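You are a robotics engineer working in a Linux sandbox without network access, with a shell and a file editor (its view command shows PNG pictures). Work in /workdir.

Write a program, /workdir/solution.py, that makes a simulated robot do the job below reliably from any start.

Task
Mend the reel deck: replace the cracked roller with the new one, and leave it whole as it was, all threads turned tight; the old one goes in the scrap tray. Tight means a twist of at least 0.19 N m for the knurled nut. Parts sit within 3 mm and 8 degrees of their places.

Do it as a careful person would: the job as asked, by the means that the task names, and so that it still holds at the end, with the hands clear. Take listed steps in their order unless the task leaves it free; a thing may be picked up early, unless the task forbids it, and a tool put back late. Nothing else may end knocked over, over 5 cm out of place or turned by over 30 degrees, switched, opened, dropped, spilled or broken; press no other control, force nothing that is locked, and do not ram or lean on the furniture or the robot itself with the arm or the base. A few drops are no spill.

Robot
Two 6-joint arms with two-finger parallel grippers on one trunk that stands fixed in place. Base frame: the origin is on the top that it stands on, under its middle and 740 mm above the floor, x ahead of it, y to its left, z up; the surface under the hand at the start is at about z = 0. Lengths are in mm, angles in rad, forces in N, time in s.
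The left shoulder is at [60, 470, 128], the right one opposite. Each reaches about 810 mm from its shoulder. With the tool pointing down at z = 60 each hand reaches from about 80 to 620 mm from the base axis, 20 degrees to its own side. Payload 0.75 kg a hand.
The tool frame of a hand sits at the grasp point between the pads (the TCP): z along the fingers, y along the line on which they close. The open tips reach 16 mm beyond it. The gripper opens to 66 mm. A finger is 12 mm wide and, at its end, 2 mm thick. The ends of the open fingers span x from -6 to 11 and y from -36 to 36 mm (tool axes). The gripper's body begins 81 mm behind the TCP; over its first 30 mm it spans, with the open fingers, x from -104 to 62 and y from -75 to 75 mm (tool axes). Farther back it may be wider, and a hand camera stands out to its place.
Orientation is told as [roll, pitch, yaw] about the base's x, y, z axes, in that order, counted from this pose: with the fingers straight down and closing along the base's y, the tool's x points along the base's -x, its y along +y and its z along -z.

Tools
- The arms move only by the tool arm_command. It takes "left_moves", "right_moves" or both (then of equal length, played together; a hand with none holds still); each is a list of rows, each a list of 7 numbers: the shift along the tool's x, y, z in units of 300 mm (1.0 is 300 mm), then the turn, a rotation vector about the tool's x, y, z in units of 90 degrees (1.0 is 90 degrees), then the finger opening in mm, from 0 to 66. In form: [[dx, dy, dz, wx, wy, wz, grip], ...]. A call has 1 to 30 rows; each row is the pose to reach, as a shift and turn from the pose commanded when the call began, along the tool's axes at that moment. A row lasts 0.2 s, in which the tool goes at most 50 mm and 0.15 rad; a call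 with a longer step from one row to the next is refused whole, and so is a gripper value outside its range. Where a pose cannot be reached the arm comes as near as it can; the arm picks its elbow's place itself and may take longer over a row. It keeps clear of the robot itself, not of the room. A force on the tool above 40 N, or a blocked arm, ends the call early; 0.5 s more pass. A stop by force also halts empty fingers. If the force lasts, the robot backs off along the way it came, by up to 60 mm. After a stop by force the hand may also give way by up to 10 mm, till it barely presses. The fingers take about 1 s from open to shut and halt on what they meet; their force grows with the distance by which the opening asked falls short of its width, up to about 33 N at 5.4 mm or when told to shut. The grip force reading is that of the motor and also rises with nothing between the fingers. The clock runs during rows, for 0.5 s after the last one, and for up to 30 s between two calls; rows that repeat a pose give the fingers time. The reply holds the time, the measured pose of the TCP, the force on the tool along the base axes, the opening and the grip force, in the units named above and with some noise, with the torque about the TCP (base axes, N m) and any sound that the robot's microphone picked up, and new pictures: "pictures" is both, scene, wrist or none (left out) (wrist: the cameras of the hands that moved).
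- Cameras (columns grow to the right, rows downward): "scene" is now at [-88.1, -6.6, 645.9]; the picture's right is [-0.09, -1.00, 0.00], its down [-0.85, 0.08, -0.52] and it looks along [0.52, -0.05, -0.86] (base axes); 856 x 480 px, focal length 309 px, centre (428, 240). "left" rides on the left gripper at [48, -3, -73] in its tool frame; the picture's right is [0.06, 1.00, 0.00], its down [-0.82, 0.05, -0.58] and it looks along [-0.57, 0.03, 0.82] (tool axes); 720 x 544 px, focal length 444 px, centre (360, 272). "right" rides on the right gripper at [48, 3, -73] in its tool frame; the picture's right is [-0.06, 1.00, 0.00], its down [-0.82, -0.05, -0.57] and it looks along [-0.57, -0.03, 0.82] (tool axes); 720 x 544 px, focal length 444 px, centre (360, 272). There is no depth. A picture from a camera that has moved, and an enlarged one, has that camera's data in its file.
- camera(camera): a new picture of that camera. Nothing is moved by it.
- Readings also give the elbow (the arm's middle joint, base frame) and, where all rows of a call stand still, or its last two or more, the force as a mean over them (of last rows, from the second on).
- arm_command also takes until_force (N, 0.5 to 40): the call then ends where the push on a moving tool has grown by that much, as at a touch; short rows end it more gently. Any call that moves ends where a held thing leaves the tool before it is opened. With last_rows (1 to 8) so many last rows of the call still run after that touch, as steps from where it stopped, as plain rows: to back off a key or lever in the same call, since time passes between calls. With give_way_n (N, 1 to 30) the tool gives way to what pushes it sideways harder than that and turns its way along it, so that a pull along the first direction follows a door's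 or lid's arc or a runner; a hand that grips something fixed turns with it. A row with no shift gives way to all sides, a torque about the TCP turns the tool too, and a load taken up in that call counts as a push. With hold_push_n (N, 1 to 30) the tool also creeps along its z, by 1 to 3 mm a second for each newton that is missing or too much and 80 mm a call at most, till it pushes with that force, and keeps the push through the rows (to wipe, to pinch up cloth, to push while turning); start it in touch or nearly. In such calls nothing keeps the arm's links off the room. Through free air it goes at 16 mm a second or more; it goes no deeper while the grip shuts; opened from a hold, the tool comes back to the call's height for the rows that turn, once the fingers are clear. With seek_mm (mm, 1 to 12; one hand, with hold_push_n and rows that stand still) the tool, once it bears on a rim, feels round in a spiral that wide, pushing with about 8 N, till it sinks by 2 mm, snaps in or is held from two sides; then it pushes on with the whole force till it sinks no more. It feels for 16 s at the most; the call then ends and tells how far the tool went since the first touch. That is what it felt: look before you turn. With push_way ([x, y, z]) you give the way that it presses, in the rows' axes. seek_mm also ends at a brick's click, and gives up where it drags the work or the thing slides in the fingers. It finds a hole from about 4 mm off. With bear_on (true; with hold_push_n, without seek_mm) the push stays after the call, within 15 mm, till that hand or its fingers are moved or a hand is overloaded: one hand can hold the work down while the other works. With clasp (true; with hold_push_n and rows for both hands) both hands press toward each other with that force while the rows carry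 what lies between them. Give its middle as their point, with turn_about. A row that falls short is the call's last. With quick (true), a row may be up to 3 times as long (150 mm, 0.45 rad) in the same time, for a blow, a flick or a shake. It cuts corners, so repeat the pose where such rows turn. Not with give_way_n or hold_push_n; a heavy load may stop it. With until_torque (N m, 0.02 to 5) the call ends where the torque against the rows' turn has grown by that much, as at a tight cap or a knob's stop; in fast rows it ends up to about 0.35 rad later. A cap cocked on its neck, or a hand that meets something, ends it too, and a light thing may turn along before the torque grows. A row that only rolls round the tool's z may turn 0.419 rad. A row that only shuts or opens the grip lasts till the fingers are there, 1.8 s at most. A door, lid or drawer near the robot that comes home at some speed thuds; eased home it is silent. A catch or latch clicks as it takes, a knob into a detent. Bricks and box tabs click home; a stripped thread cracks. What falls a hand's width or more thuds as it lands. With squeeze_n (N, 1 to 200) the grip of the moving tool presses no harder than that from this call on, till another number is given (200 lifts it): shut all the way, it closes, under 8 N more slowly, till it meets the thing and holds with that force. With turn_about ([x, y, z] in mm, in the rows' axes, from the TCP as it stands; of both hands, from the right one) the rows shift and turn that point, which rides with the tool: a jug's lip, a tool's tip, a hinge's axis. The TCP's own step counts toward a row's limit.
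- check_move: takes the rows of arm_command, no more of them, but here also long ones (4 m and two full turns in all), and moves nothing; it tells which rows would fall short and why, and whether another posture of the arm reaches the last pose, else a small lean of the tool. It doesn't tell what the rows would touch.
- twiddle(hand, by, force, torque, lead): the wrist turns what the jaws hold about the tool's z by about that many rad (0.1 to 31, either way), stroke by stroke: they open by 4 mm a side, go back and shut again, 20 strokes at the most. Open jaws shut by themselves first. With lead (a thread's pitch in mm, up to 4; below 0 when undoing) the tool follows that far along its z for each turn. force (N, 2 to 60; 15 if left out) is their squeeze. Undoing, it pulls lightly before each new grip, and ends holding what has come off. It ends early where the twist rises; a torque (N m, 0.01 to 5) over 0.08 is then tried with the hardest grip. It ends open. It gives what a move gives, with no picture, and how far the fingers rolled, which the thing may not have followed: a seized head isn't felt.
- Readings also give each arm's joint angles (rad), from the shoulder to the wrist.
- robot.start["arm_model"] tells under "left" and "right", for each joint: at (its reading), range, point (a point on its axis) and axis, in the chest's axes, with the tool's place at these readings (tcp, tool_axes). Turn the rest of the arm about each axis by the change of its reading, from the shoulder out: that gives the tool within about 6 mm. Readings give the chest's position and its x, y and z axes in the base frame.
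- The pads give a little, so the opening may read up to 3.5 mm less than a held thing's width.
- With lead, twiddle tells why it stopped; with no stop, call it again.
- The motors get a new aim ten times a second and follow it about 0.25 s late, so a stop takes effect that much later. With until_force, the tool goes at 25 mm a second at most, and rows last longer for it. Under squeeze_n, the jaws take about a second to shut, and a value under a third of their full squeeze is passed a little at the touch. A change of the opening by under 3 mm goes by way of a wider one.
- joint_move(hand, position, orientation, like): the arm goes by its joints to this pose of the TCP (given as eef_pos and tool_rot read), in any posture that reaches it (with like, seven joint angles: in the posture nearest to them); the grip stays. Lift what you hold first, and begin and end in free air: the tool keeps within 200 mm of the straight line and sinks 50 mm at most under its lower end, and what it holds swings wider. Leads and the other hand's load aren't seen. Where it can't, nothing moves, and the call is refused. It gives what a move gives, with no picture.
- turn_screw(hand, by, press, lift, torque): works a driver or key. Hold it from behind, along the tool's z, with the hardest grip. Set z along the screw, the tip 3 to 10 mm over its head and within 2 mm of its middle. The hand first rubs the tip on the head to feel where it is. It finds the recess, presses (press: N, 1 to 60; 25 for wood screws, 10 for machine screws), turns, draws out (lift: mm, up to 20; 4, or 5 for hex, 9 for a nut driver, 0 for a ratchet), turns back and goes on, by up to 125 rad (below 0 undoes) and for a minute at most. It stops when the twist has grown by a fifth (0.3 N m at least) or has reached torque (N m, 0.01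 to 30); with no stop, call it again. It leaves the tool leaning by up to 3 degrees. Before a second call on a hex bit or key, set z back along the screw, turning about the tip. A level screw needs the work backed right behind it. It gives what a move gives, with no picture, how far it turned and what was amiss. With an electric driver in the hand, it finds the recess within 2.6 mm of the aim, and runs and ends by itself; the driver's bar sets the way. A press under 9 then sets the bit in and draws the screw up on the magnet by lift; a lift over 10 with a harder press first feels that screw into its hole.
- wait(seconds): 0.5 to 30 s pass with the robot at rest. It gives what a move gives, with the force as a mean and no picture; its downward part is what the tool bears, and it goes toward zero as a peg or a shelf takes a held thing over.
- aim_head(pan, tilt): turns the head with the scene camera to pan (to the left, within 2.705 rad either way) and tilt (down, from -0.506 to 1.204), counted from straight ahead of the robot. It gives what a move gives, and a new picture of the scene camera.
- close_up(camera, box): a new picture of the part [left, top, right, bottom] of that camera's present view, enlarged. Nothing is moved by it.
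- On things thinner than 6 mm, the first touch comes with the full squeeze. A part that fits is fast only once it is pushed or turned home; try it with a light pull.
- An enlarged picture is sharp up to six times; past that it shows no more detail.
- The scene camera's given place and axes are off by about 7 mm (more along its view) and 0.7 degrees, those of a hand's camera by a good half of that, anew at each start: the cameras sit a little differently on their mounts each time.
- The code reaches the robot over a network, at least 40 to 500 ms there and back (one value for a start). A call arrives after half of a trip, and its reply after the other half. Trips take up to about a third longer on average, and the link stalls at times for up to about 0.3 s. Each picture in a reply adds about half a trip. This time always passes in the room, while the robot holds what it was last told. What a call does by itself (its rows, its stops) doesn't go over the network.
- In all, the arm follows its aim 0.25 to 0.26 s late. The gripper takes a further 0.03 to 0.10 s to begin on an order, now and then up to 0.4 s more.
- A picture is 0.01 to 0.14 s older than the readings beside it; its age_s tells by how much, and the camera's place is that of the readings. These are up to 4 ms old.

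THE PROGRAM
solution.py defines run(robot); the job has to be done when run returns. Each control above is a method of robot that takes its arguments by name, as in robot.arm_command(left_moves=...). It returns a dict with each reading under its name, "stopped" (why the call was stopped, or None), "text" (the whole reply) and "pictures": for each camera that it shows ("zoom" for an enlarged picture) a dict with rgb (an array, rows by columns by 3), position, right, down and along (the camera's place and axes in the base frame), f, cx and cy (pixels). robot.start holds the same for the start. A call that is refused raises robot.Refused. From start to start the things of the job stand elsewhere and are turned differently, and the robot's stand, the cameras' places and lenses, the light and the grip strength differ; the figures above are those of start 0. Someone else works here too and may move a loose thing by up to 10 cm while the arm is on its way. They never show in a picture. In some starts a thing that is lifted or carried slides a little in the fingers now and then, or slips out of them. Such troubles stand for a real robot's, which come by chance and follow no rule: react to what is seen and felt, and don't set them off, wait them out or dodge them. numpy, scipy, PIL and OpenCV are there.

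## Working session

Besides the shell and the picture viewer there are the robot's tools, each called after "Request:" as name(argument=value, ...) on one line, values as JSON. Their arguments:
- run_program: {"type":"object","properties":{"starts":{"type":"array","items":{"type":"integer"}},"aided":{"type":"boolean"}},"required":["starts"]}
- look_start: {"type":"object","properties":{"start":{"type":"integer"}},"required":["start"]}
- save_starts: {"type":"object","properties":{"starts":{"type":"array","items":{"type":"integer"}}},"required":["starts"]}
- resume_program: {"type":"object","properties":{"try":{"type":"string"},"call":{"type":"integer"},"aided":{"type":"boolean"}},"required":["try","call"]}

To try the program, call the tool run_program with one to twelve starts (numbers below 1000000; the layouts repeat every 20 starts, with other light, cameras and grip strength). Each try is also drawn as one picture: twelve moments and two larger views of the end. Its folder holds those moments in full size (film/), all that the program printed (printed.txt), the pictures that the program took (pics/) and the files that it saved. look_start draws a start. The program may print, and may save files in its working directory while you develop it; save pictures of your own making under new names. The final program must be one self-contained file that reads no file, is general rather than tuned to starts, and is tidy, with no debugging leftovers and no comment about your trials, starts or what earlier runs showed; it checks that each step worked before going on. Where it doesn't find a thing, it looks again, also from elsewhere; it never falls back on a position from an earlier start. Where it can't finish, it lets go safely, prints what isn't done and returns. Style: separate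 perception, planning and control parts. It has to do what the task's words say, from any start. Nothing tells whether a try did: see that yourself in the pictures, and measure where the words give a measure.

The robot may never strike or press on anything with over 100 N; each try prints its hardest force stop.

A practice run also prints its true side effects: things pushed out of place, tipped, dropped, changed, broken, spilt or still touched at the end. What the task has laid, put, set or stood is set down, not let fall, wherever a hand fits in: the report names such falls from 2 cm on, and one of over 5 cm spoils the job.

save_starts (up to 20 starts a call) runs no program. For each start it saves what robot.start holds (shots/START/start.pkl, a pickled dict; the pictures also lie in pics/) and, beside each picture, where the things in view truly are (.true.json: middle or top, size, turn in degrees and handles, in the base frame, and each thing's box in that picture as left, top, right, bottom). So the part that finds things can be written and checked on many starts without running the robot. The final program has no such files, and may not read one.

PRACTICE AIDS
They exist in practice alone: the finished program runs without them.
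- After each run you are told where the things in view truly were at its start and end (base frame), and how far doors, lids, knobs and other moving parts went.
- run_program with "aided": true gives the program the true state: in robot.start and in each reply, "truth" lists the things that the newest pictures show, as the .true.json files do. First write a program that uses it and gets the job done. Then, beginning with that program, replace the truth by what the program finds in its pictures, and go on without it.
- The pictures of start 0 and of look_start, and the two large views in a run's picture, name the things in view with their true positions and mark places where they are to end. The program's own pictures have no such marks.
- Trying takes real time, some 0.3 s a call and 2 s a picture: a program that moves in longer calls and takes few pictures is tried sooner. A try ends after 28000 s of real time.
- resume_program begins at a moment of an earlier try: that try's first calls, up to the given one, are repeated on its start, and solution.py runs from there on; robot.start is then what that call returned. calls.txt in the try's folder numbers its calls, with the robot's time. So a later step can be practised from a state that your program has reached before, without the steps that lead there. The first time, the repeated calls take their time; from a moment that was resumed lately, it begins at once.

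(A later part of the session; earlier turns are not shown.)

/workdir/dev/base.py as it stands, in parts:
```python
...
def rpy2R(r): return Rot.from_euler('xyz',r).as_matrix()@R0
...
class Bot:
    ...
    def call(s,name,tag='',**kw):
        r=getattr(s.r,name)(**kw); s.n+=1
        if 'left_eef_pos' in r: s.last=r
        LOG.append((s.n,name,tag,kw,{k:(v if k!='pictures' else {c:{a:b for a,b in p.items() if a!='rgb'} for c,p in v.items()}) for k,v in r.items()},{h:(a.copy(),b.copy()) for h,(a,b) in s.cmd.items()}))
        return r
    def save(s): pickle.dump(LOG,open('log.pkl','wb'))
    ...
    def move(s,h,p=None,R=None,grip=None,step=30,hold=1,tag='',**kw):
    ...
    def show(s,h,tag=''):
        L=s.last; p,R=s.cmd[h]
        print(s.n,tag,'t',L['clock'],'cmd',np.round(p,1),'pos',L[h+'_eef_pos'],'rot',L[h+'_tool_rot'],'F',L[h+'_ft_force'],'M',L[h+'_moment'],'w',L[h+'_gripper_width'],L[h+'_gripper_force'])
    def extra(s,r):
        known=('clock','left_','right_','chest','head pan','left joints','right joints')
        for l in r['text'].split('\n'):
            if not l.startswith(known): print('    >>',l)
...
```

View /workdir/runs/003_start0/film.png

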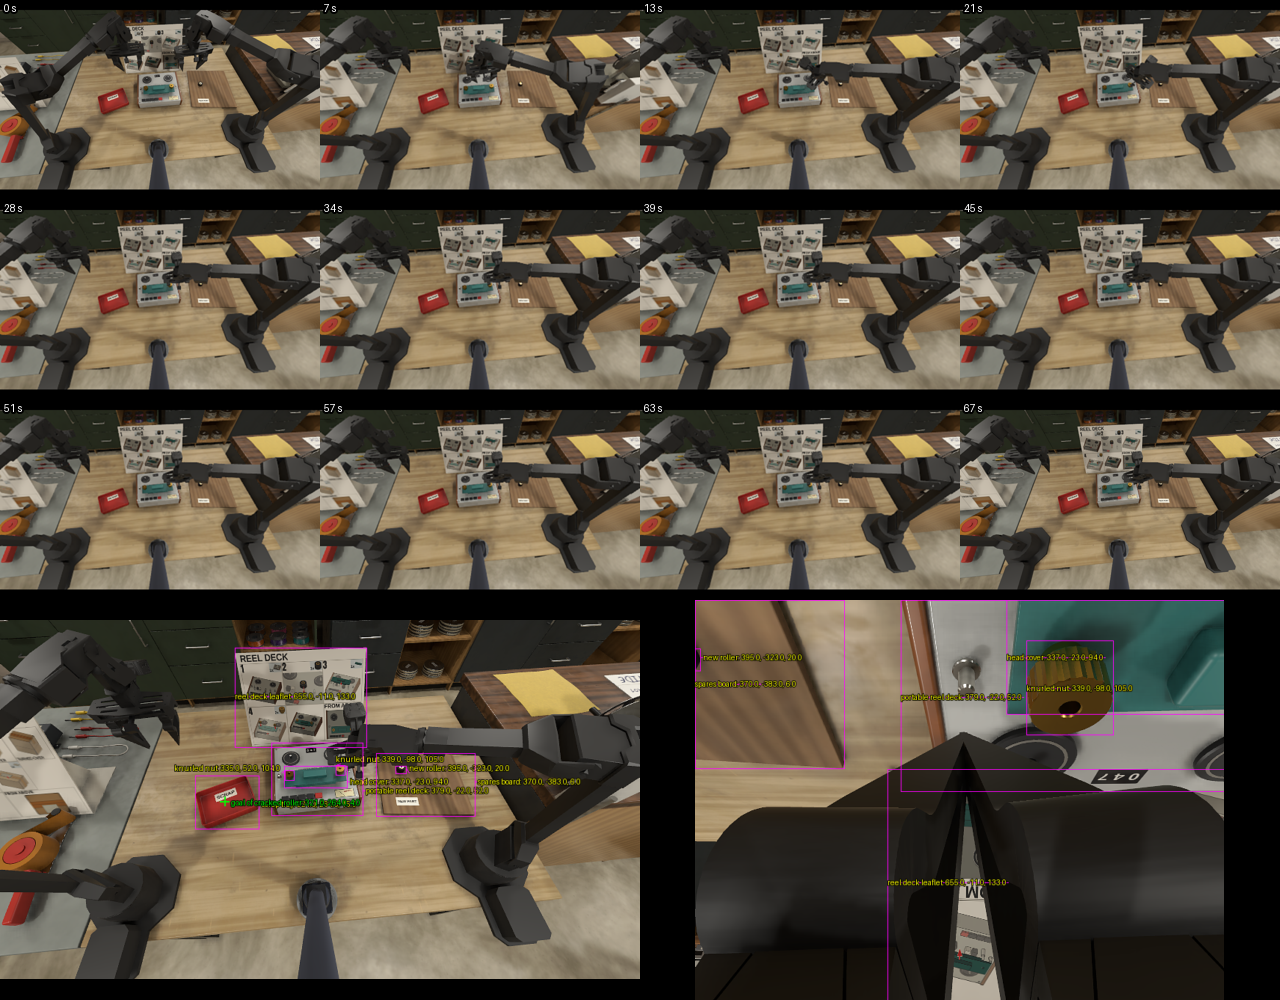

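```bash
cd /workdir
python3 -c "
import pickle, numpy as np
from scipy.spatial.transform import Rotation as Rot
from scipy.optimize import least_squares
L=pickle.load(open('runs/003_start0/log.pkl','rb'))
R0=np.diag([-1.,1,-1])
def ax(a,t): return Rot.from_rotvec(np.array(a,float)*t).as_matrix()
def fk(q,par,sg):
    l1,l2,l3,o1,o2,o3,o4,e=par
    q1,q2,_,q3,q4,q5,q6=q
    Ra=ax([0,0,1],sg*q1)
    Rb=Ra@ax([0,1,0],q2+o1)
    p=np.array([60,-470*sg,128.])+Rb@[0,0,l1]
    Rc=Rb@ax([0,1,0],q3+o2)
    p=p+Rc@[e,0,l2]
    Rd=Rc@ax([0,0,1],q4*sg)@ax([0,1,0],q5+o3)@ax([0,0,1],sg*q6+o4)
    return p+Rd@[0,0,l3],Rd
def res(par):
    out=[]
    for l in L:
      for h,sg in(('right',1),('left',-1)):
        r=l[4]; p,R=fk(r[h+'_joint angles'],par,sg)
        Rm=Rot.from_euler('xyz',r[h+'_tool_rot']).as_matrix()@R0
        out+=list(p-r[h+'_eef_pos'])+list(300*Rot.from_matrix(R.T@Rm).as_rotvec())
    return np.array(out)
s=least_squares(res,[306,300,200,0.19,-0.19,0,0,0]);print(s.x,np.sqrt(np.mean(s.fun**2)),np.abs(s.fun).max())
for i in range(20):
    st=pickle.load(open(f'shots/{i}/start.pkl','rb'))
    for h,sg in(('right',1),('left',-1)):
        m=st['arm_model'][h]; p,R=fk(m['at'],s.x,sg); P=np.array(m['point'])
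        if i<4: print(np.round(p-m['tcp'],2), np.linalg.norm(P[3]-P[1]),np.linalg.norm(P[5]-P[3]),np.linalg.norm(P[5]-m['tcp']))
"
```

```text
[ 3.05628410e+02  3.00205742e+02  1.99753441e+02  1.95062368e-01
 -1.97908784e-01  2.17492801e-03 -6.64092434e-04  6.31575237e-01] 0.2904080451156028 0.9866718875965277
[-1.5000e-01  5.0000e-02  1.2805e+02] 305.93178978327836 299.93089204014984 199.71812636813917
[-9.0000e-02  3.0000e-02  1.2817e+02] 305.93314629180014 299.92967509067853 199.71492182608688
[-1.0000e-01 -3.0000e-02  1.2823e+02] 305.8579572285148 300.02343241820296 199.8156400285023
[-9.0000e-02 -0.0000e+00  1.2812e+02] 305.90295846885823 300.0184327670552 199.81286244884234
[-4.0000e-02 -1.0000e-02  1.2804e+02] 305.8503882619736 299.9909831978288 199.71286888931317
[-1.4000e-01  8.0000e-02  1.2813e+02] 305.9033507498733 299.9588305084549 199.72325853540443
[-7.0000e-02 -9.0000e-02  1.2813e+02] 305.8658692956767 299.9426945268046 199.71394543196024
[-1.1000e-01 -0.0000e+00  1.2805e+02] 305.8818726240573 300.05967739768033 199.710014771418
```

View /workdir/runs/003_start0/pics/002_right.png

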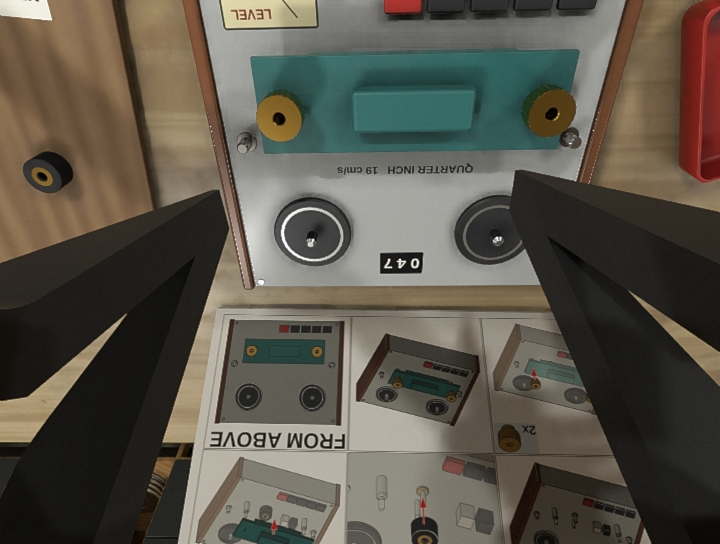

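```bash
cd /workdir/dev && cat > kin.py <<'EOF'
SIDE={'right':1,'left':-1}
L1,L2,L3,BEND=305.9,300.0,199.75,0.1974
def _r(a,t): return Rot.from_euler(a,t).as_matrix()
def fk(h,q):
    sg=SIDE[h]
    Ra=_r('z',sg*q[0])
    p=np.array([60,-470*sg,128.])+Ra@_r('y',q[1]+BEND)@[0,0,L1]
    Rc=Ra@_r('y',q[1]+q[2])
    Rd=Rc@_r('z',sg*q[3])@_r('y',q[4])@_r('z',sg*q[5])
    return p+Rc@[0,0,L2]+Rd@[0,0,L3],Rd
def ik(h,p,R):
    sg=SIDE[h]
    w=p-L3*R[:,2]-[60,-470*sg,128.]
    a=np.arctan2(w[1],w[0]); r=np.hypot(w[0],w[1]); d=np.linalg.norm(w)
    c=(d*d-L1*L1-L2*L2)/(2*L1*L2)
    if abs(c)>1: return None
    e=np.arccos(c)
    t=np.arctan2(r,w[2])-np.arctan2(L2*np.sin(e),L1+L2*c)
    M=(_r('z',a)@_r('y',t+e)).T@R
    z=Rot.from_matrix(M).as_euler('ZYZ')
    return np.array([sg*a,t-BEND,e+BEND,sg*z[0],z[1],sg*z[2]])
def reach_ok(h,p,R):
    q=ik(h,np.array(p,float),R)
    return q is not None and q[2]>0.3 and q[4]<2.15 and abs(q[5])<3.0
EOF
cat > e2.py <<'EOF'
def run(robot):
    b=Bot(robot)
    def jm(h,p,rpy):
        r=b.call('joint_move',hand=h,position=list(map(float,p)),orientation=list(map(float,rpy))); b.cmd[h]=(np.array(p,float),rpy2R(rpy)); b.extra(r); b.show(h,'jm')
    def go(h,p,rpy,**kw):
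        assert reach_ok(h,p,rpy2R(rpy)),(p,rpy)
        r=b.move(h,p,rpy2R(rpy),**kw); b.extra(r); b.show(h)
    try:
        jm('left',[300,330,250],[0,0,0])
        h='right'
        jm(h,[280,-150,250],[0,0,0])
        for i,(p,rpy) in enumerate([([270,-30,250],[0,0,0]),([250,-30,200],[0,0,0]),([340,-60,220],[0,0.4,0]),([300,-105,200],[0,0,0]),([328,-105,155],[0,0,0]),([328,-105,155],[0,0,0.8]),([328,-105,155],[0,0,1.57]),([328,-105,155],[0,0,-0.8]),([328,-105,155],[0,0,-1.57]),([328,-30,155],[0,0,0]),([328,-30,155],[0,0,1.57]),([328,-105,190],[0,0,0])]):
            go(h,p,rpy,pictures='wrist',hold=3)
        p0,Ra=b.cmd[h]; q0=ik(h,p0,Ra)
        for j in range(6):
            a=[0.003,0.003,0.004,0.01,0.01,0.01][j]
            for k in [1,2,3,4,5,4,3,2,1,0,-1,-2,-3,-4,-5,-3,-1,0]:
                q=q0.copy(); q[j]+=a*k
                b.move(h,*fk(h,q),hold=1,tag=f'j{j}')
        for g in (40,26,10,0):
            b.move(h,grip=g,hold=0,pictures='wrist'); b.show(h)
        b.move(h,grip=66,hold=0)
        go(h,[280,-330,250],[0,0,0])
        h='left'
        for i,(p,rpy) in enumerate([([270,30,250],[0,0,0]),([328,45,200],[0,0,0]),([328,45,155],[0,0,0]),([328,45,155],[0,0,-0.8]),([328,45,155],[0,0,-1.57])]):
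            go(h,p,rpy,pictures='wrist',hold=3)
        go(h,[300,330,250],[0,0,0])
        r=b.call('aim_head',pan=0.0,tilt=0.95)
        p=r['pictures']['scene']
        d=np.array([370,-30,70])-p['position']; z=d@p['along']
        u,v=p['cx']+p['f']*(d@p['right'])/z, p['cy']+p['f']*(d@p['down'])/z
        b.call('close_up',camera='scene',box=[int(u-90),int(v-55),int(u+90),int(v+55)])
    finally: b.save()
EOF
cat base.py kin.py e2.py > ../solution.py; cd ..; python3 -c "
from solution import *
print(ik('right',np.array([308.7,-173.7,266.9]),rpy2R([-0.01,0.009,0])), ik('left',np.array([339.1,105.1,267]),rpy2R([.011,.007,-.002])))
for p,r in [([270,-30,250],[0,0,0]),([250,-30,200],[0,0,0]),([340,-60,220],[0,0.4,0]),([328,-30,155],[0,0,0]),([328,-105,155],[0,0,-1.57])]: print(reach_ok('right',p,rpy2R(r)))
for p,r in [([270,30,250],[0,0,0]),([328,45,200],[0,0,0])]: print(reach_ok('left',p,rpy2R(r)))
"
```

```text
[8.72278499e-01 1.12465634e-01 1.30000153e+00 4.67887653e-04
 1.74257110e+00 8.72310376e-01] [ 9.18344766e-01  4.12358174e-01  8.60864798e-01 -1.19994228e-03
  1.88135765e+00  9.15946991e-01]
True
True
False
True
True
True
True
```

Request:
run_program(starts=[0], aided=true)

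```text
start 0: the program crashed; ended at 7 s after 4 calls; force stops 0; side effects: none; picture: runs/004_start0/film.png
truly, at the start (base frame, mm): new roller middle [395.0, -323.0, 20.0], turned -61.0 degrees; head cover middle [328.0, -30.0, 94.0], turned -90.0 degrees; knurled nut middle [328.0, 45.0, 104.0], turned -90.0 degrees; knurled nut middle [328.0, -105.0, 104.0], turned -90.0 degrees; scrap tray inside top [321.0, 264.0, 4.0], turned -70.0 degrees; portable reel deck middle [370.0, -30.0, 52.0], turned -90.0 degrees; scrap tray middle [321.0, 264.0, 15.0], turned -70.0 degrees; spares board middle [370.0, -383.0, 6.0], turned -96.0 degrees; reel deck leaflet middle [655.0, -11.0, 133.0], turned -91.0 degrees
truly, at the end (base frame, mm): new roller middle [395.0, -323.0, 20.0], turned -61.0 degrees; head cover middle [328.0, -30.0, 94.0], turned -90.0 degrees; knurled nut middle [328.0, 45.0, 104.0], turned -90.0 degrees; knurled nut middle [328.0, -105.0, 104.0], turned -90.0 degrees; scrap tray inside top [321.0, 264.0, 4.0], turned -70.0 degrees; portable reel deck middle [370.0, -30.0, 52.0], turned -90.0 degrees; scrap tray middle [321.0, 264.0, 15.0], turned -70.0 degrees; reel deck leaflet middle [655.0, -11.0, 133.0], turned -91.0 degrees; spares board middle [370.0, -383.0, 6.0], turned -96.0 degrees
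1 jm t 1.8 cmd [300. 330. 250.] pos [302.1, 327.9, 242.5] rot [0.018, 0.026, 0.0] F [9.4, -7.4, 5.5] M [0.26, 0.24, 0.04] w 66.0 0.1
2 jm t 2.7 cmd [ 280. -150.  250.] pos [281.9, -150.1, 245.7] rot [-0.012, 0.01, 0.0] F [3.9, 4.4, 5.4] M [-0.2, 0.2, 0.02] w 66.0 0.0
3  t 4.9 cmd [270. -30. 250.] pos [270.7, -29.7, 244.0] rot [-0.014, 0.009, 0.0] F [-9.3, -20.3, -10.7] M [0.3, -0.1, 0.04] w 66.0 0.1
4  t 6.5 cmd [250. -30. 200.] pos [251.6, -28.3, 179.4] rot [-0.042, 0.019, 0.0] F [8.8, 19.5, 4.2] M [-0.28, 0.17, 0.02] w 66.0 0.1
Traceback (most recent call last):
  File "solution.py", line 76, in run
    go(h,p,rpy,pictures='wrist',hold=3)
    ~~^^^^^^^^^^^^^^^^^^^^^^^^^^^^^^^^^
  File "solution.py", line 69, in go
    assert reach_ok(h,p,rpy2R(rpy)),(p,rpy)
           ~~~~~~~~^^^^^^^^^^^^^^^^
AssertionError: ([340, -60, 220], [0, 0.4, 0])
```

```bash
cd /workdir/dev && sed -i 's/(\[340,-60,220\],\[0,0.4,0\])/([320,-80,200],[0,0.3,0])/; s/,155\]/,170]/g' e2.py && cat base.py kin.py e2.py > ../solution.py; cd ..; python3 -c "
from solution import *
print(reach_ok('right',[320,-80,200],rpy2R([0,.3,0])))"
```

```text
True
```

Request:
run_program(starts=[0], aided=true)

```text
start 0: the program ran to its end; ended at 168 s after 136 calls; force stops 0; side effects: none; picture: runs/005_start0/film.png
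truly, at the start (base frame, mm): new roller middle [395.0, -323.0, 20.0], turned -61.0 degrees; head cover middle [328.0, -30.0, 94.0], turned -90.0 degrees; knurled nut middle [328.0, 45.0, 104.0], turned -90.0 degrees; knurled nut middle [328.0, -105.0, 104.0], turned -90.0 degrees; scrap tray inside top [321.0, 264.0, 4.0], turned -70.0 degrees; portable reel deck middle [370.0, -30.0, 52.0], turned -90.0 degrees; scrap tray middle [321.0, 264.0, 15.0], turned -70.0 degrees; spares board middle [370.0, -383.0, 6.0], turned -96.0 degrees; reel deck leaflet middle [655.0, -11.0, 133.0], turned -91.0 degrees
truly, at the end (base frame, mm): new roller middle [395.0, -323.0, 20.0], turned -61.0 degrees; head cover middle [328.0, -30.0, 94.0], turned -90.0 degrees; knurled nut middle [328.0, 45.0, 104.0], turned -90.0 degrees; knurled nut middle [328.0, -105.0, 104.0], turned -90.0 degrees; scrap tray inside top [321.0, 264.0, 4.0], turned -70.0 degrees; scrap tray middle [321.0, 264.0, 15.0], turned -70.0 degrees; spares board middle [370.0, -383.0, 6.0], turned -96.0 degrees; film viewer plug middle [197.0, -685.0, 215.0], turned 90.0 degrees; portable reel deck middle [370.0, -30.0, 52.0], turned -90.0 degrees; film viewer cord middle [214.0, -752.0, 134.0]; film viewer take-up reel middle [312.0, -779.0, 260.0], turned to 0.0 degrees (shut 0.0, open 360.0)
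truly, parts that move: film viewer take-up reel turns from 0 (shut) to 360 (open) degrees: 0 at the start, 0 to 0 on the way, 0 at the end
, -105.7, 164.1] rot [-0.002, 0.012, 0.796] F [-3.0, -4.1, -0.9] M [0.26, -0.11, -0.06] w 66.0 0.1
9  t 17.1 cmd [ 328. -105.  170.] pos [328.5, -106.0, 163.9] rot [0.007, 0.013, 1.56] F [-4.0, -5.1, -1.6] M [0.25, -0.12, 0.0] w 66.0 0.0
10  t 22.3 cmd [ 328. -105.  170.] pos [328.2, -105.0, 163.5] rot [-0.012, -0.002, -0.798] F [3.6, 4.5, 4.5] M [-0.29, 0.11, 0.04] w 66.0 0.0
11  t 24.9 cmd [ 328. -105.  170.] pos [326.9, -105.9, 163.4] rot [-0.014, -0.016, -1.564] F [-8.0, -10.3, -4.8] M [0.29, -0.14, 0.03] w 66.0 0.0
12  t 28.9 cmd [328. -30. 170.] pos [328.1, -32.5, 162.5] rot [-0.014, 0.009, -0.009] F [-9.9, -17.6, -6.0] M [0.13, -0.06, 0.0] w 66.0 0.1
13  t 33.0 cmd [328. -30. 170.] pos [328.7, -31.7, 162.1] rot [0.009, 0.018, 1.562] F [-6.1, -10.4, -2.9] M [-0.06, 0.02, 0.02] w 66.0 0.1
14  t 37.0 cmd [ 328. -105.  190.] pos [327.8, -102.8, 171.6] rot [-0.035, 0.024, 0.009] F [9.8, 14.2, 4.2] M [-0.22, 0.25, 0.03] w 66.0 0.1
123  t 144.2 cmd [ 328. -105.  190.] pos [328.0, -105.6, 180.3] rot [-0.019, 0.014, 0.004] F [0.4, 0.4, -0.9] M [0.08, -0.15, 0.04] w 40.0 0.1
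124  t 145.2 cmd [ 328. -105.  190.] pos [328.0, -105.7, 180.3] rot [-0.019, 0.014, 0.004] F [0.3, 0.0, -0.4] M [0.04, -0.15, 0.01] w 26.0 0.1
125  t 146.2 cmd [ 328. -105.  190.] pos [328.0, -105.7, 180.3] rot [-0.019, 0.014, 0.004] F [-0.1, -0.4, -1.1] M [0.08, -0.14, 0.01] w 10.0 0.0
126  t 147.2 cmd [ 328. -105.  190.] pos [328.8, -106.1, 180.3] rot [-0.021, 0.012, 0.004] F [6.5, 5.9, 3.9] M [-0.19, 0.21, 0.03] w 0.0 25.9
128  t 151.2 cmd [ 280. -330.  250.] pos [282.6, -328.0, 244.1] rot [-0.01, 0.018, -0.004] F [7.8, 5.8, 4.4] M [0.15, -0.27, -0.04] w 66.0 0.1
129  t 154.6 cmd [270.  30. 250.] pos [271.1, 30.3, 243.8] rot [0.014, 0.004, -0.002] F [-8.4, 18.5, -10.0] M [-0.29, -0.15, -0.02] w 66.0 0.0
130  t 156.4 cmd [328.  45. 200.] pos [326.2, 44.8, 197.1] rot [0.011, 0.003, -0.002] F [0.7, -1.4, 5.0] M [0.34, 0.18, 0.03] w 66.0 0.0
131  t 157.9 cmd [328.  45. 170.] pos [326.4, 44.8, 159.3] rot [0.024, 0.012, -0.002] F [5.0, -9.3, 5.0] M [0.34, 0.18, 0.03] w 66.0 0.0
132  t 160.5 cmd [328.  45. 170.] pos [327.5, 44.7, 160.0] rot [0.004, 0.023, -0.798] F [-4.9, 6.8, -3.6] M [-0.24, -0.25, 0.07] w 66.0 0.0
133  t 163.1 cmd [328.  45. 170.] pos [327.9, 45.1, 159.9] rot [-0.012, 0.019, -1.571] F [-0.7, 0.5, -0.7] M [-0.13, -0.16, 0.04] w 66.0 0.0
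134  t 166.8 cmd [300. 330. 250.] pos [303.4, 326.6, 242.3] rot [0.016, 0.025, -0.004] F [8.7, -6.4, 2.3] M [-0.17, -0.3, -0.03] w 66.0 0.1
```

```bash
cd /workdir && cat > dev/util.py <<'EOF'
import sys,glob,json,os
sys.path.insert(0,'/workdir/dev')
exec(open('/workdir/dev/base.py').read()); exec(open('/workdir/dev/kin.py').read())
from PIL import Image, ImageDraw
np.set_printoptions(linewidth=200,suppress=True,precision=3)
def load(run): return pickle.load(open(glob.glob(f'/workdir/runs/{run:03d}_*')[0]+'/log.pkl','rb'))
def rdir(run): return glob.glob(f'/workdir/runs/{run:03d}_*')[0]
def pic(f):
    j=json.load(open(f[:-4]+'.json')); p={k:(np.array(v) if isinstance(v,list) else v) for k,v in j.items()}
    p['rgb']=np.array(Image.open(f).convert('RGB')); return p
def sheet(files,out,cols=3,scale=0.6,labels=None):
    ims=[Image.open(f).convert('RGB') if isinstance(f,str) else Image.fromarray(f) for f in files]
    w=int(max(i.width for i in ims)*scale); h=int(max(i.height for i in ims)*scale)
    W=Image.new('RGB',(w*cols,h*((len(ims)+cols-1)//cols))); d=ImageDraw.Draw(W)
    for k,im in enumerate(ims):
        W.paste(im.resize((int(im.width*scale),int(im.height*scale)),Image.LANCZOS),((k%cols)*w,(k//cols)*h))
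        lab=labels[k] if labels else (os.path.basename(files[k]) if isinstance(files[k],str) else '')
        d.text(((k%cols)*w+3,(k//cols)*h+3),lab,fill=(255,255,0))
    W.save(out)
EOF
python3 -c "
exec(open('dev/util.py').read())
L=load(5)
for l in L:
    if l[2].startswith('j'):
        j=int(l[2][1]); r=l[4]; h='right'
        qc=ik(h,*l[5][h]); qm=ik(h,np.array(r[h+'_eef_pos']),rpy2R(r[h+'_tool_rot'])); qr=np.delete(r[h+'_joint angles'],2)
        if l[2]!=globals().get('prev'): print(); print(l[2],end=': '); q00=qc[j]
        prev=l[2]; print('%.1f/%.1f'%((qc[j]-q00)*1000,(qr[j]-qc[j])*1000),end=' ')
print()
for l in L:
    if not l[2] and l[1]=='arm_command':
        r=l[4]; h='right' if 'right_moves' in l[3] else 'left'
        qc=ik(h,*l[5][h]); qr=np.delete(r[h+'_joint angles'],2)
        print(l[0],h,np.round(qc,2),np.round((qr-qc)*1000))
fs=sorted(glob.glob(rdir(5)+'/pics/*.png'))[3:]
print([os.path.basename(f) for f in fs])
sheet(fs[:12],'view/a.png',4,0.55)
"
```

```text
j0: 0.0/0.5 3.0/-1.5 6.0/-2.5 9.0/-1.5 12.0/-4.5 9.0/-1.5 6.0/1.5 3.0/2.5 0.0/1.5 -3.0/1.5 -6.0/2.5 -9.0/0.5 -12.0/0.5 -15.0/1.5 -18.0/2.5 -12.0/-3.5 -6.0/-4.5 -3.0/-5.5 
j1: 0.0/31.2 3.0/28.2 6.0/25.2 9.0/22.2 12.0/19.2 9.0/22.2 6.0/25.2 3.0/28.2 0.0/29.2 -3.0/32.2 -6.0/35.2 -9.0/38.2 -12.0/41.2 -15.0/39.2 -18.0/38.2 -12.0/32.2 -6.0/26.2 -3.0/23.2 
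j2: 0.0/2.2 4.0/0.2 8.0/1.2 12.0/2.2 16.0/2.2 12.0/6.2 8.0/10.2 4.0/12.2 0.0/12.2 -4.0/11.2 -8.0/13.2 -12.0/9.2 -16.0/7.2 -20.0/6.2 -24.0/7.2 -16.0/0.2 -8.0/-3.8 -4.0/2.2 
j3: 0.0/-5.0 10.0/-3.0 20.0/-0.0 30.0/2.0 40.0/-8.0 30.0/2.0 20.0/5.0 10.0/-3.0 0.0/2.0 -10.0/5.0 -20.0/5.0 -30.0/-3.0 -40.0/6.0 -50.0/7.0 -60.0/-2.0 -40.0/-1.0 -20.0/-2.0 -10.0/0.0 
j4: 0.0/-3.0 10.0/-4.0 20.0/-3.0 30.0/-5.0 40.0/-8.0 30.0/4.0 20.0/9.0 10.0/8.0 0.0/-1.0 -10.0/4.0 -20.0/7.0 -30.0/5.0 -40.0/9.0 -50.0/-0.0 -60.0/7.0 -40.0/-6.0 -20.0/-7.0 -10.0/-3.0 
j5: 0.0/-6.5 10.0/-4.5 20.0/-9.5 30.0/-7.5 40.0/-8.5 30.0/1.5 20.0/6.5 10.0/-1.5 0.0/3.5 -10.0/-2.5 -20.0/4.5 -30.0/5.5 -40.0/0.5 -50.0/6.5 -60.0/-0.5 -40.0/-6.5 -20.0/-4.5 -10.0/-10.5 
3 right [1.13 0.52 0.74 0.   1.88 1.13] [-3. 12.  5.  2.  2. -3.]
4 right [1.16 0.43 1.06 0.   1.65 1.16] [-2. 43.  0.  2.  2. -2.]
5 right [0.89 0.54 0.91 0.24 1.88 0.94] [ 3.  6. 14. -5. -8. -0.]
6 right [ 0.99  0.27  1.31 -0.    1.56  0.99] [ -3.  46. -11.   3.   9.  -6.]
7 right [ 0.94  0.33  1.32 -0.    1.49  0.94] [ 2. 11. -4.  2.  2.  2.]
8 right [ 0.94  0.33  1.32 -0.    1.49  0.14] [-0. 11.  3.  0. -1.  3.]
9 right [ 0.94  0.33  1.32  0.    1.49 -0.63] [-0. 11.  3. -2. -1. 10.]
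10 right [0.94 0.33 1.32 0.   1.49 1.74] [-0. 13.  3.  0. -3. -4.]
11 right [0.94 0.33 1.32 0.   1.49 2.51] [-0. 13.  1.  3.  4. -6.]
12 right [1.02 0.59 0.9  0.   1.66 1.02] [-3.  4. 18.  0. -7.  4.]
13 right [ 1.02  0.59  0.9   0.    1.66 -0.55] [-1. 11.  8. -2.  0.  5.]
14 right [0.94 0.33 1.26 0.   1.56 0.94] [ 4. 41. -1. -2.  2. -7.]
123 right [ 0.94  0.33  1.26 -0.    1.56  0.94] [-0. 20.  4.  0.  2. -5.]
124 right [ 0.94  0.33  1.26 -0.    1.56  0.94] [-2. 20.  4.  0.  2. -5.]
125 right [ 0.94  0.33  1.26 -0.    1.56  0.94] [-2. 20.  4.  0.  2. -5.]
126 right [ 0.94  0.33  1.26 -0.    1.56  0.94] [-0. 20.  4. -3. -0. -5.]
127 right [ 0.94  0.33  1.26 -0.    1.56  0.94] [-0. 20.  4. -2. -0. -5.]
128 right [ 0.57 -0.32  1.83  0.    1.63  0.57] [ 0. 24. -1.  2. -4.  2.]
129 left [ 1.13  0.52  0.74 -0.    1.88  1.13] [-1.  8.  7. -3. -2. -3.]
130 left [1.01 0.54 0.88 0.   1.72 1.01] [ 4.  7. -1. -2.  5.  3.]
131 left [ 1.01  0.53  1.   -0.    1.61  1.01] [ 4. 21.  2. -2.  3.  1.]
132 left [ 1.01  0.53  1.   -0.    1.61  0.21] [ 1. 21. -2.  2.  3.  1.]
133 left [ 1.01  0.53  1.   -0.    1.61 -0.56] [ 1. 21.  0. -2.  3. -0.]
134 left [ 0.53 -0.27  1.78 -0.    1.63  0.53] [ 6. 34. -7. -2.  2.  1.]
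['003_right.png', '004_right.png', '006_right.png', '007_right.png', '008_right.png', '010_right.png', '011_right.png', '013_right.png', '015_right.png', '016_right.png', '018_right.png', '019_right.png', '146_right.png', '147_right.png', '148_right.png', '149_right.png', '153_left.png', '154_left.png', '155_left.png', '157_left.png', '158_left.png', '161_scene.png', '162_zoom.png']
```

View /workdir/view/a.png

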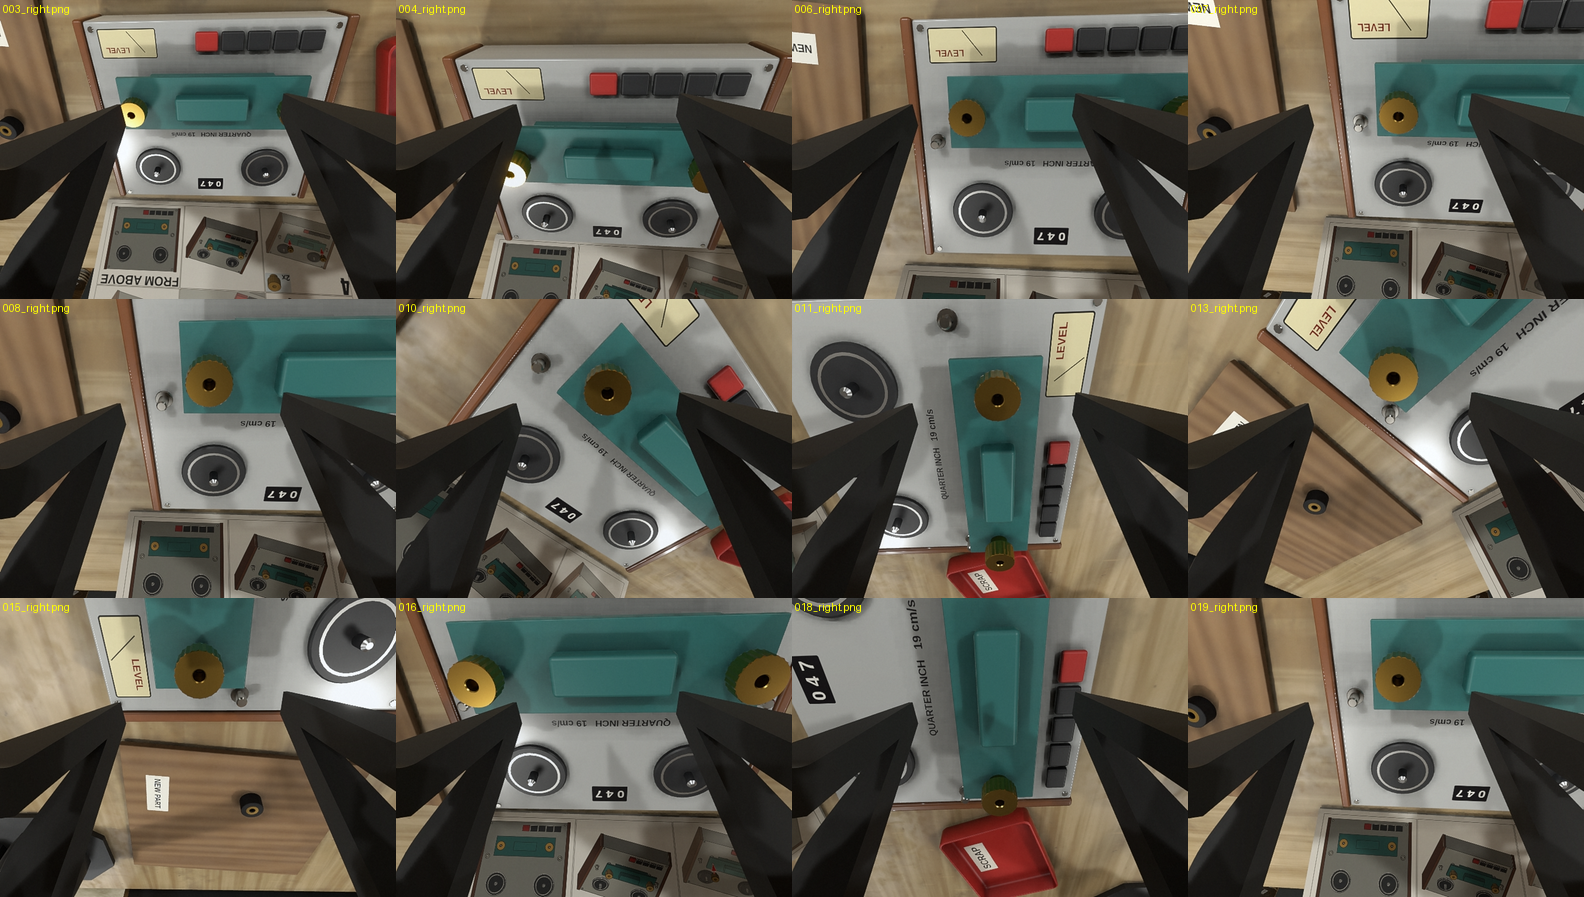

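```bash
cd /workdir && python3 -c "
exec(open('dev/util.py').read())
im=Image.open(rdir(5)+'/pics/162_zoom.png'); im=im.crop((150,0,710,480)).resize((1120,960),Image.BICUBIC); im.save('view/a.png')
im=Image.open(rdir(5)+'/pics/003_right.png'); im=im.crop((110,0,690,380)).resize((1160,760),Image.BICUBIC); im.save('view/b.png')
print(open(rdir(5)+'/pics/162_zoom.json').read())
"
```

```text
{"position": [-82.5, 0.1, 651.8], "right": [0.0012, -1.0, 0.0], "down": [-0.8127, -0.001, -0.5827], "along": [0.5827, 0.0007, -0.8127], "f": 1348.8, "cx": 375.6, "cy": 296.7, "age_s": 0.028}
```

View /workdir/view/a.png

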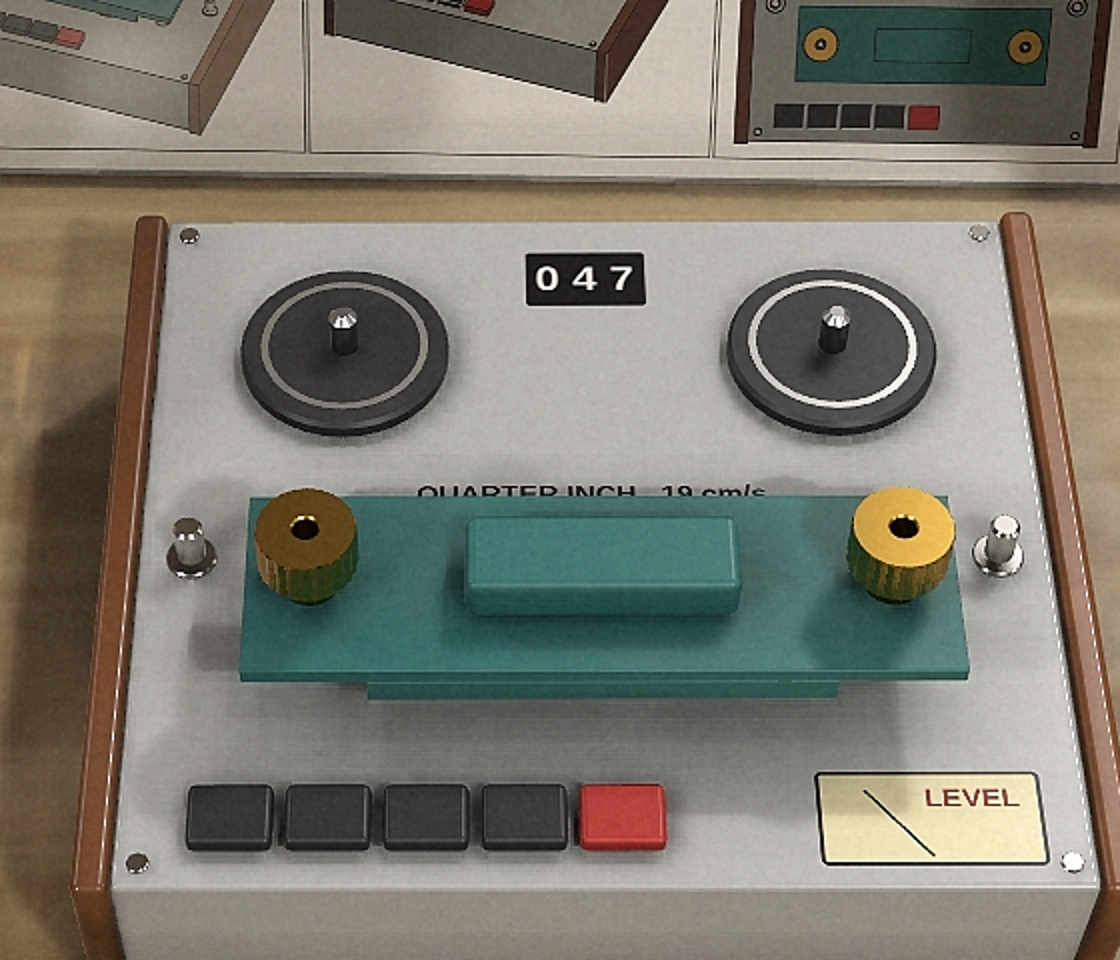

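View /workdir/view/b.png

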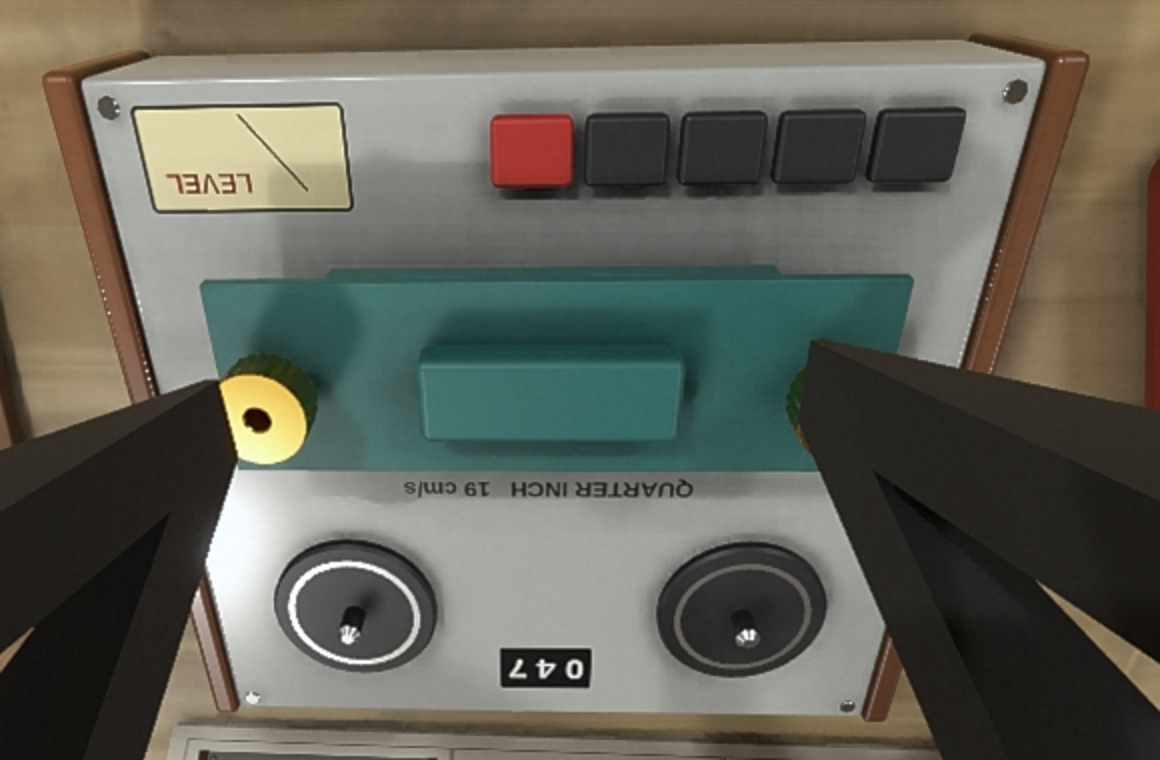

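```bash
cd /workdir && cat > dev/m0.py <<'EOF'
exec(open('/workdir/dev/util.py').read())
from scipy.optimize import least_squares
A=pic(rdir(5)+'/pics/162_zoom.png'); B=pic(rdir(5)+'/pics/003_right.png')
pts={'cTL':((526,254),(591,687)),'cTR':((644,253),(501,686)),'cBR':((646,304),(500,649)),'cBL':((527,306),(591,649)),
'mTL':((814,773),(355,211)),'mTR':((1038,771),(152,213)),'mBR':((1051,863),(131,107)),'mBL':((821,866),(342,102)),
'vBL':((250,497),None),'vBR':((947,496),None),'vFR':((969,671),(202,285)),'vFL':((240,673),(913,279)),'nR':((904,526),(257,420)),'nL':((305,526),None),
'sBL':((189,236),(847,706)),'sBR':((979,233),(253,698)),'sFL':((137,863),(1015,91)),'sFR':((1072,862),(108,107)),
'rL':((345,345),(742,617)),'rR':((832,343),(356,612)),'kR':((623,813),(532,155)),'k1':((230,815),(916,148)),
'gBL':((468,518),(676,438)),'gBR':((738,517),(425,438)),'gFR':((741,585),(420,363)),'gFL':((467,586),(683,360)),
'pBL':((170,223),(866,714)),'pBR':((997,221),(238,708)),'pFL':((112,888),(1043,62)),'pFR':((1098,886),(84,80))}
known={'vBL':(-14,92,93),'vBR':(-14,-92,93),'vFR':(-70,-92,93),'vFL':(-70,92,93),'nR':(-42,-75,116),'nL':(-42,75,116)}
free=[k for k in pts if k not in known]
def cam(p,x):
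    R=Rot.from_rotvec(x[:3]).as_matrix()@np.c_[p['right'],p['down'],p['along']]; return R,p['position']-[370,-30,0]+x[3:]
def pr(p,x,X):
    R,t=cam(p,x); c=R.T@(np.array(X)-t); return np.array([p['cx']+p['f']*c[0]/c[2],p['cy']+p['f']*c[1]/c[2]])
def res(x):
    X=dict(known); X.update({k:x[12+3*i:15+3*i] for i,k in enumerate(free)}); o=[]
    for k,(a,b) in pts.items():
        o+=list(pr(A,x[:6],X[k])-(np.array(a)/2+[150,0]))
        if b: o+=list(pr(B,x[6:12],X[k])-(np.array(b)/2+[110,0]))
    z=[X[k][2] for k in('cTL','cTR','cBR','cBL','mTL','mTR','mBR','mBL')]; o+=list((np.array(z)-np.mean(z))*2)
    return np.r_[o,x[:3]/0.012*.5,x[3:6]/7*.5]
s=least_squares(res,np.r_[np.zeros(12),np.tile([0,0,65.],len(free))])
print(s.x[:12],np.std(s.fun))
for i,k in enumerate(free): print(k,np.round(s.x[12+3*i:15+3*i],1))
EOF
python3 dev/m0.py
```

```text
[ 0.009 -0.006  0.004 -1.204  1.422  2.571 -0.024  0.006  0.038  2.673 -6.462  5.059] 0.3591971985796574
cTL [100.7  17.5  63.3]
cTR [101.  -17.7  63.3]
cBR [ 81.  -17.6  63.3]
cBL [80.4 17.2 63.3]
mTL [-81.2 -54.9  63.2]
mTR [ -81.2 -112.9   63.4]
mBR [-108.5 -112.4   63.3]
mBL [-109.   -54.9   63.2]
sBL [108.8 118.4  63.2]
sBR [ 106.7 -117.6   65.7]
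sFL [-108.6  118.    63.9]
sFR [-109.  -117.5   65.1]
rL [59.1 69.9 70.1]
rR [ 57.1 -69.2  72.4]
kR [-95.7  -5.   66.7]
k1 [-96.1  95.1  66.9]
gBL [-31.4  34.2 106. ]
gBR [-31.7 -34.3 106.6]
gFR [-53.8 -33.8 107.4]
gFL [-54.   34.2 107. ]
pBL [107.2 123.4  69.9]
pBR [ 106.2 -122.    71.5]
pFL [-114.8  124.    61.9]
pFR [-115.2 -123.3   63.5]
```

```bash
cd /workdir && python3 -c "
exec(open('dev/util.py').read())
fs=[rdir(5)+'/pics/%s_right.png'%k for k in ('019','146','147','149')]
ims=[(255*(np.array(Image.open(f).convert('RGB'))/255.)**0.55).astype(np.uint8) for f in fs]
sheet(ims,'view/a.png',2,1.0,labels=['66','40','26','0'])
"
```

```text
(no output)
```

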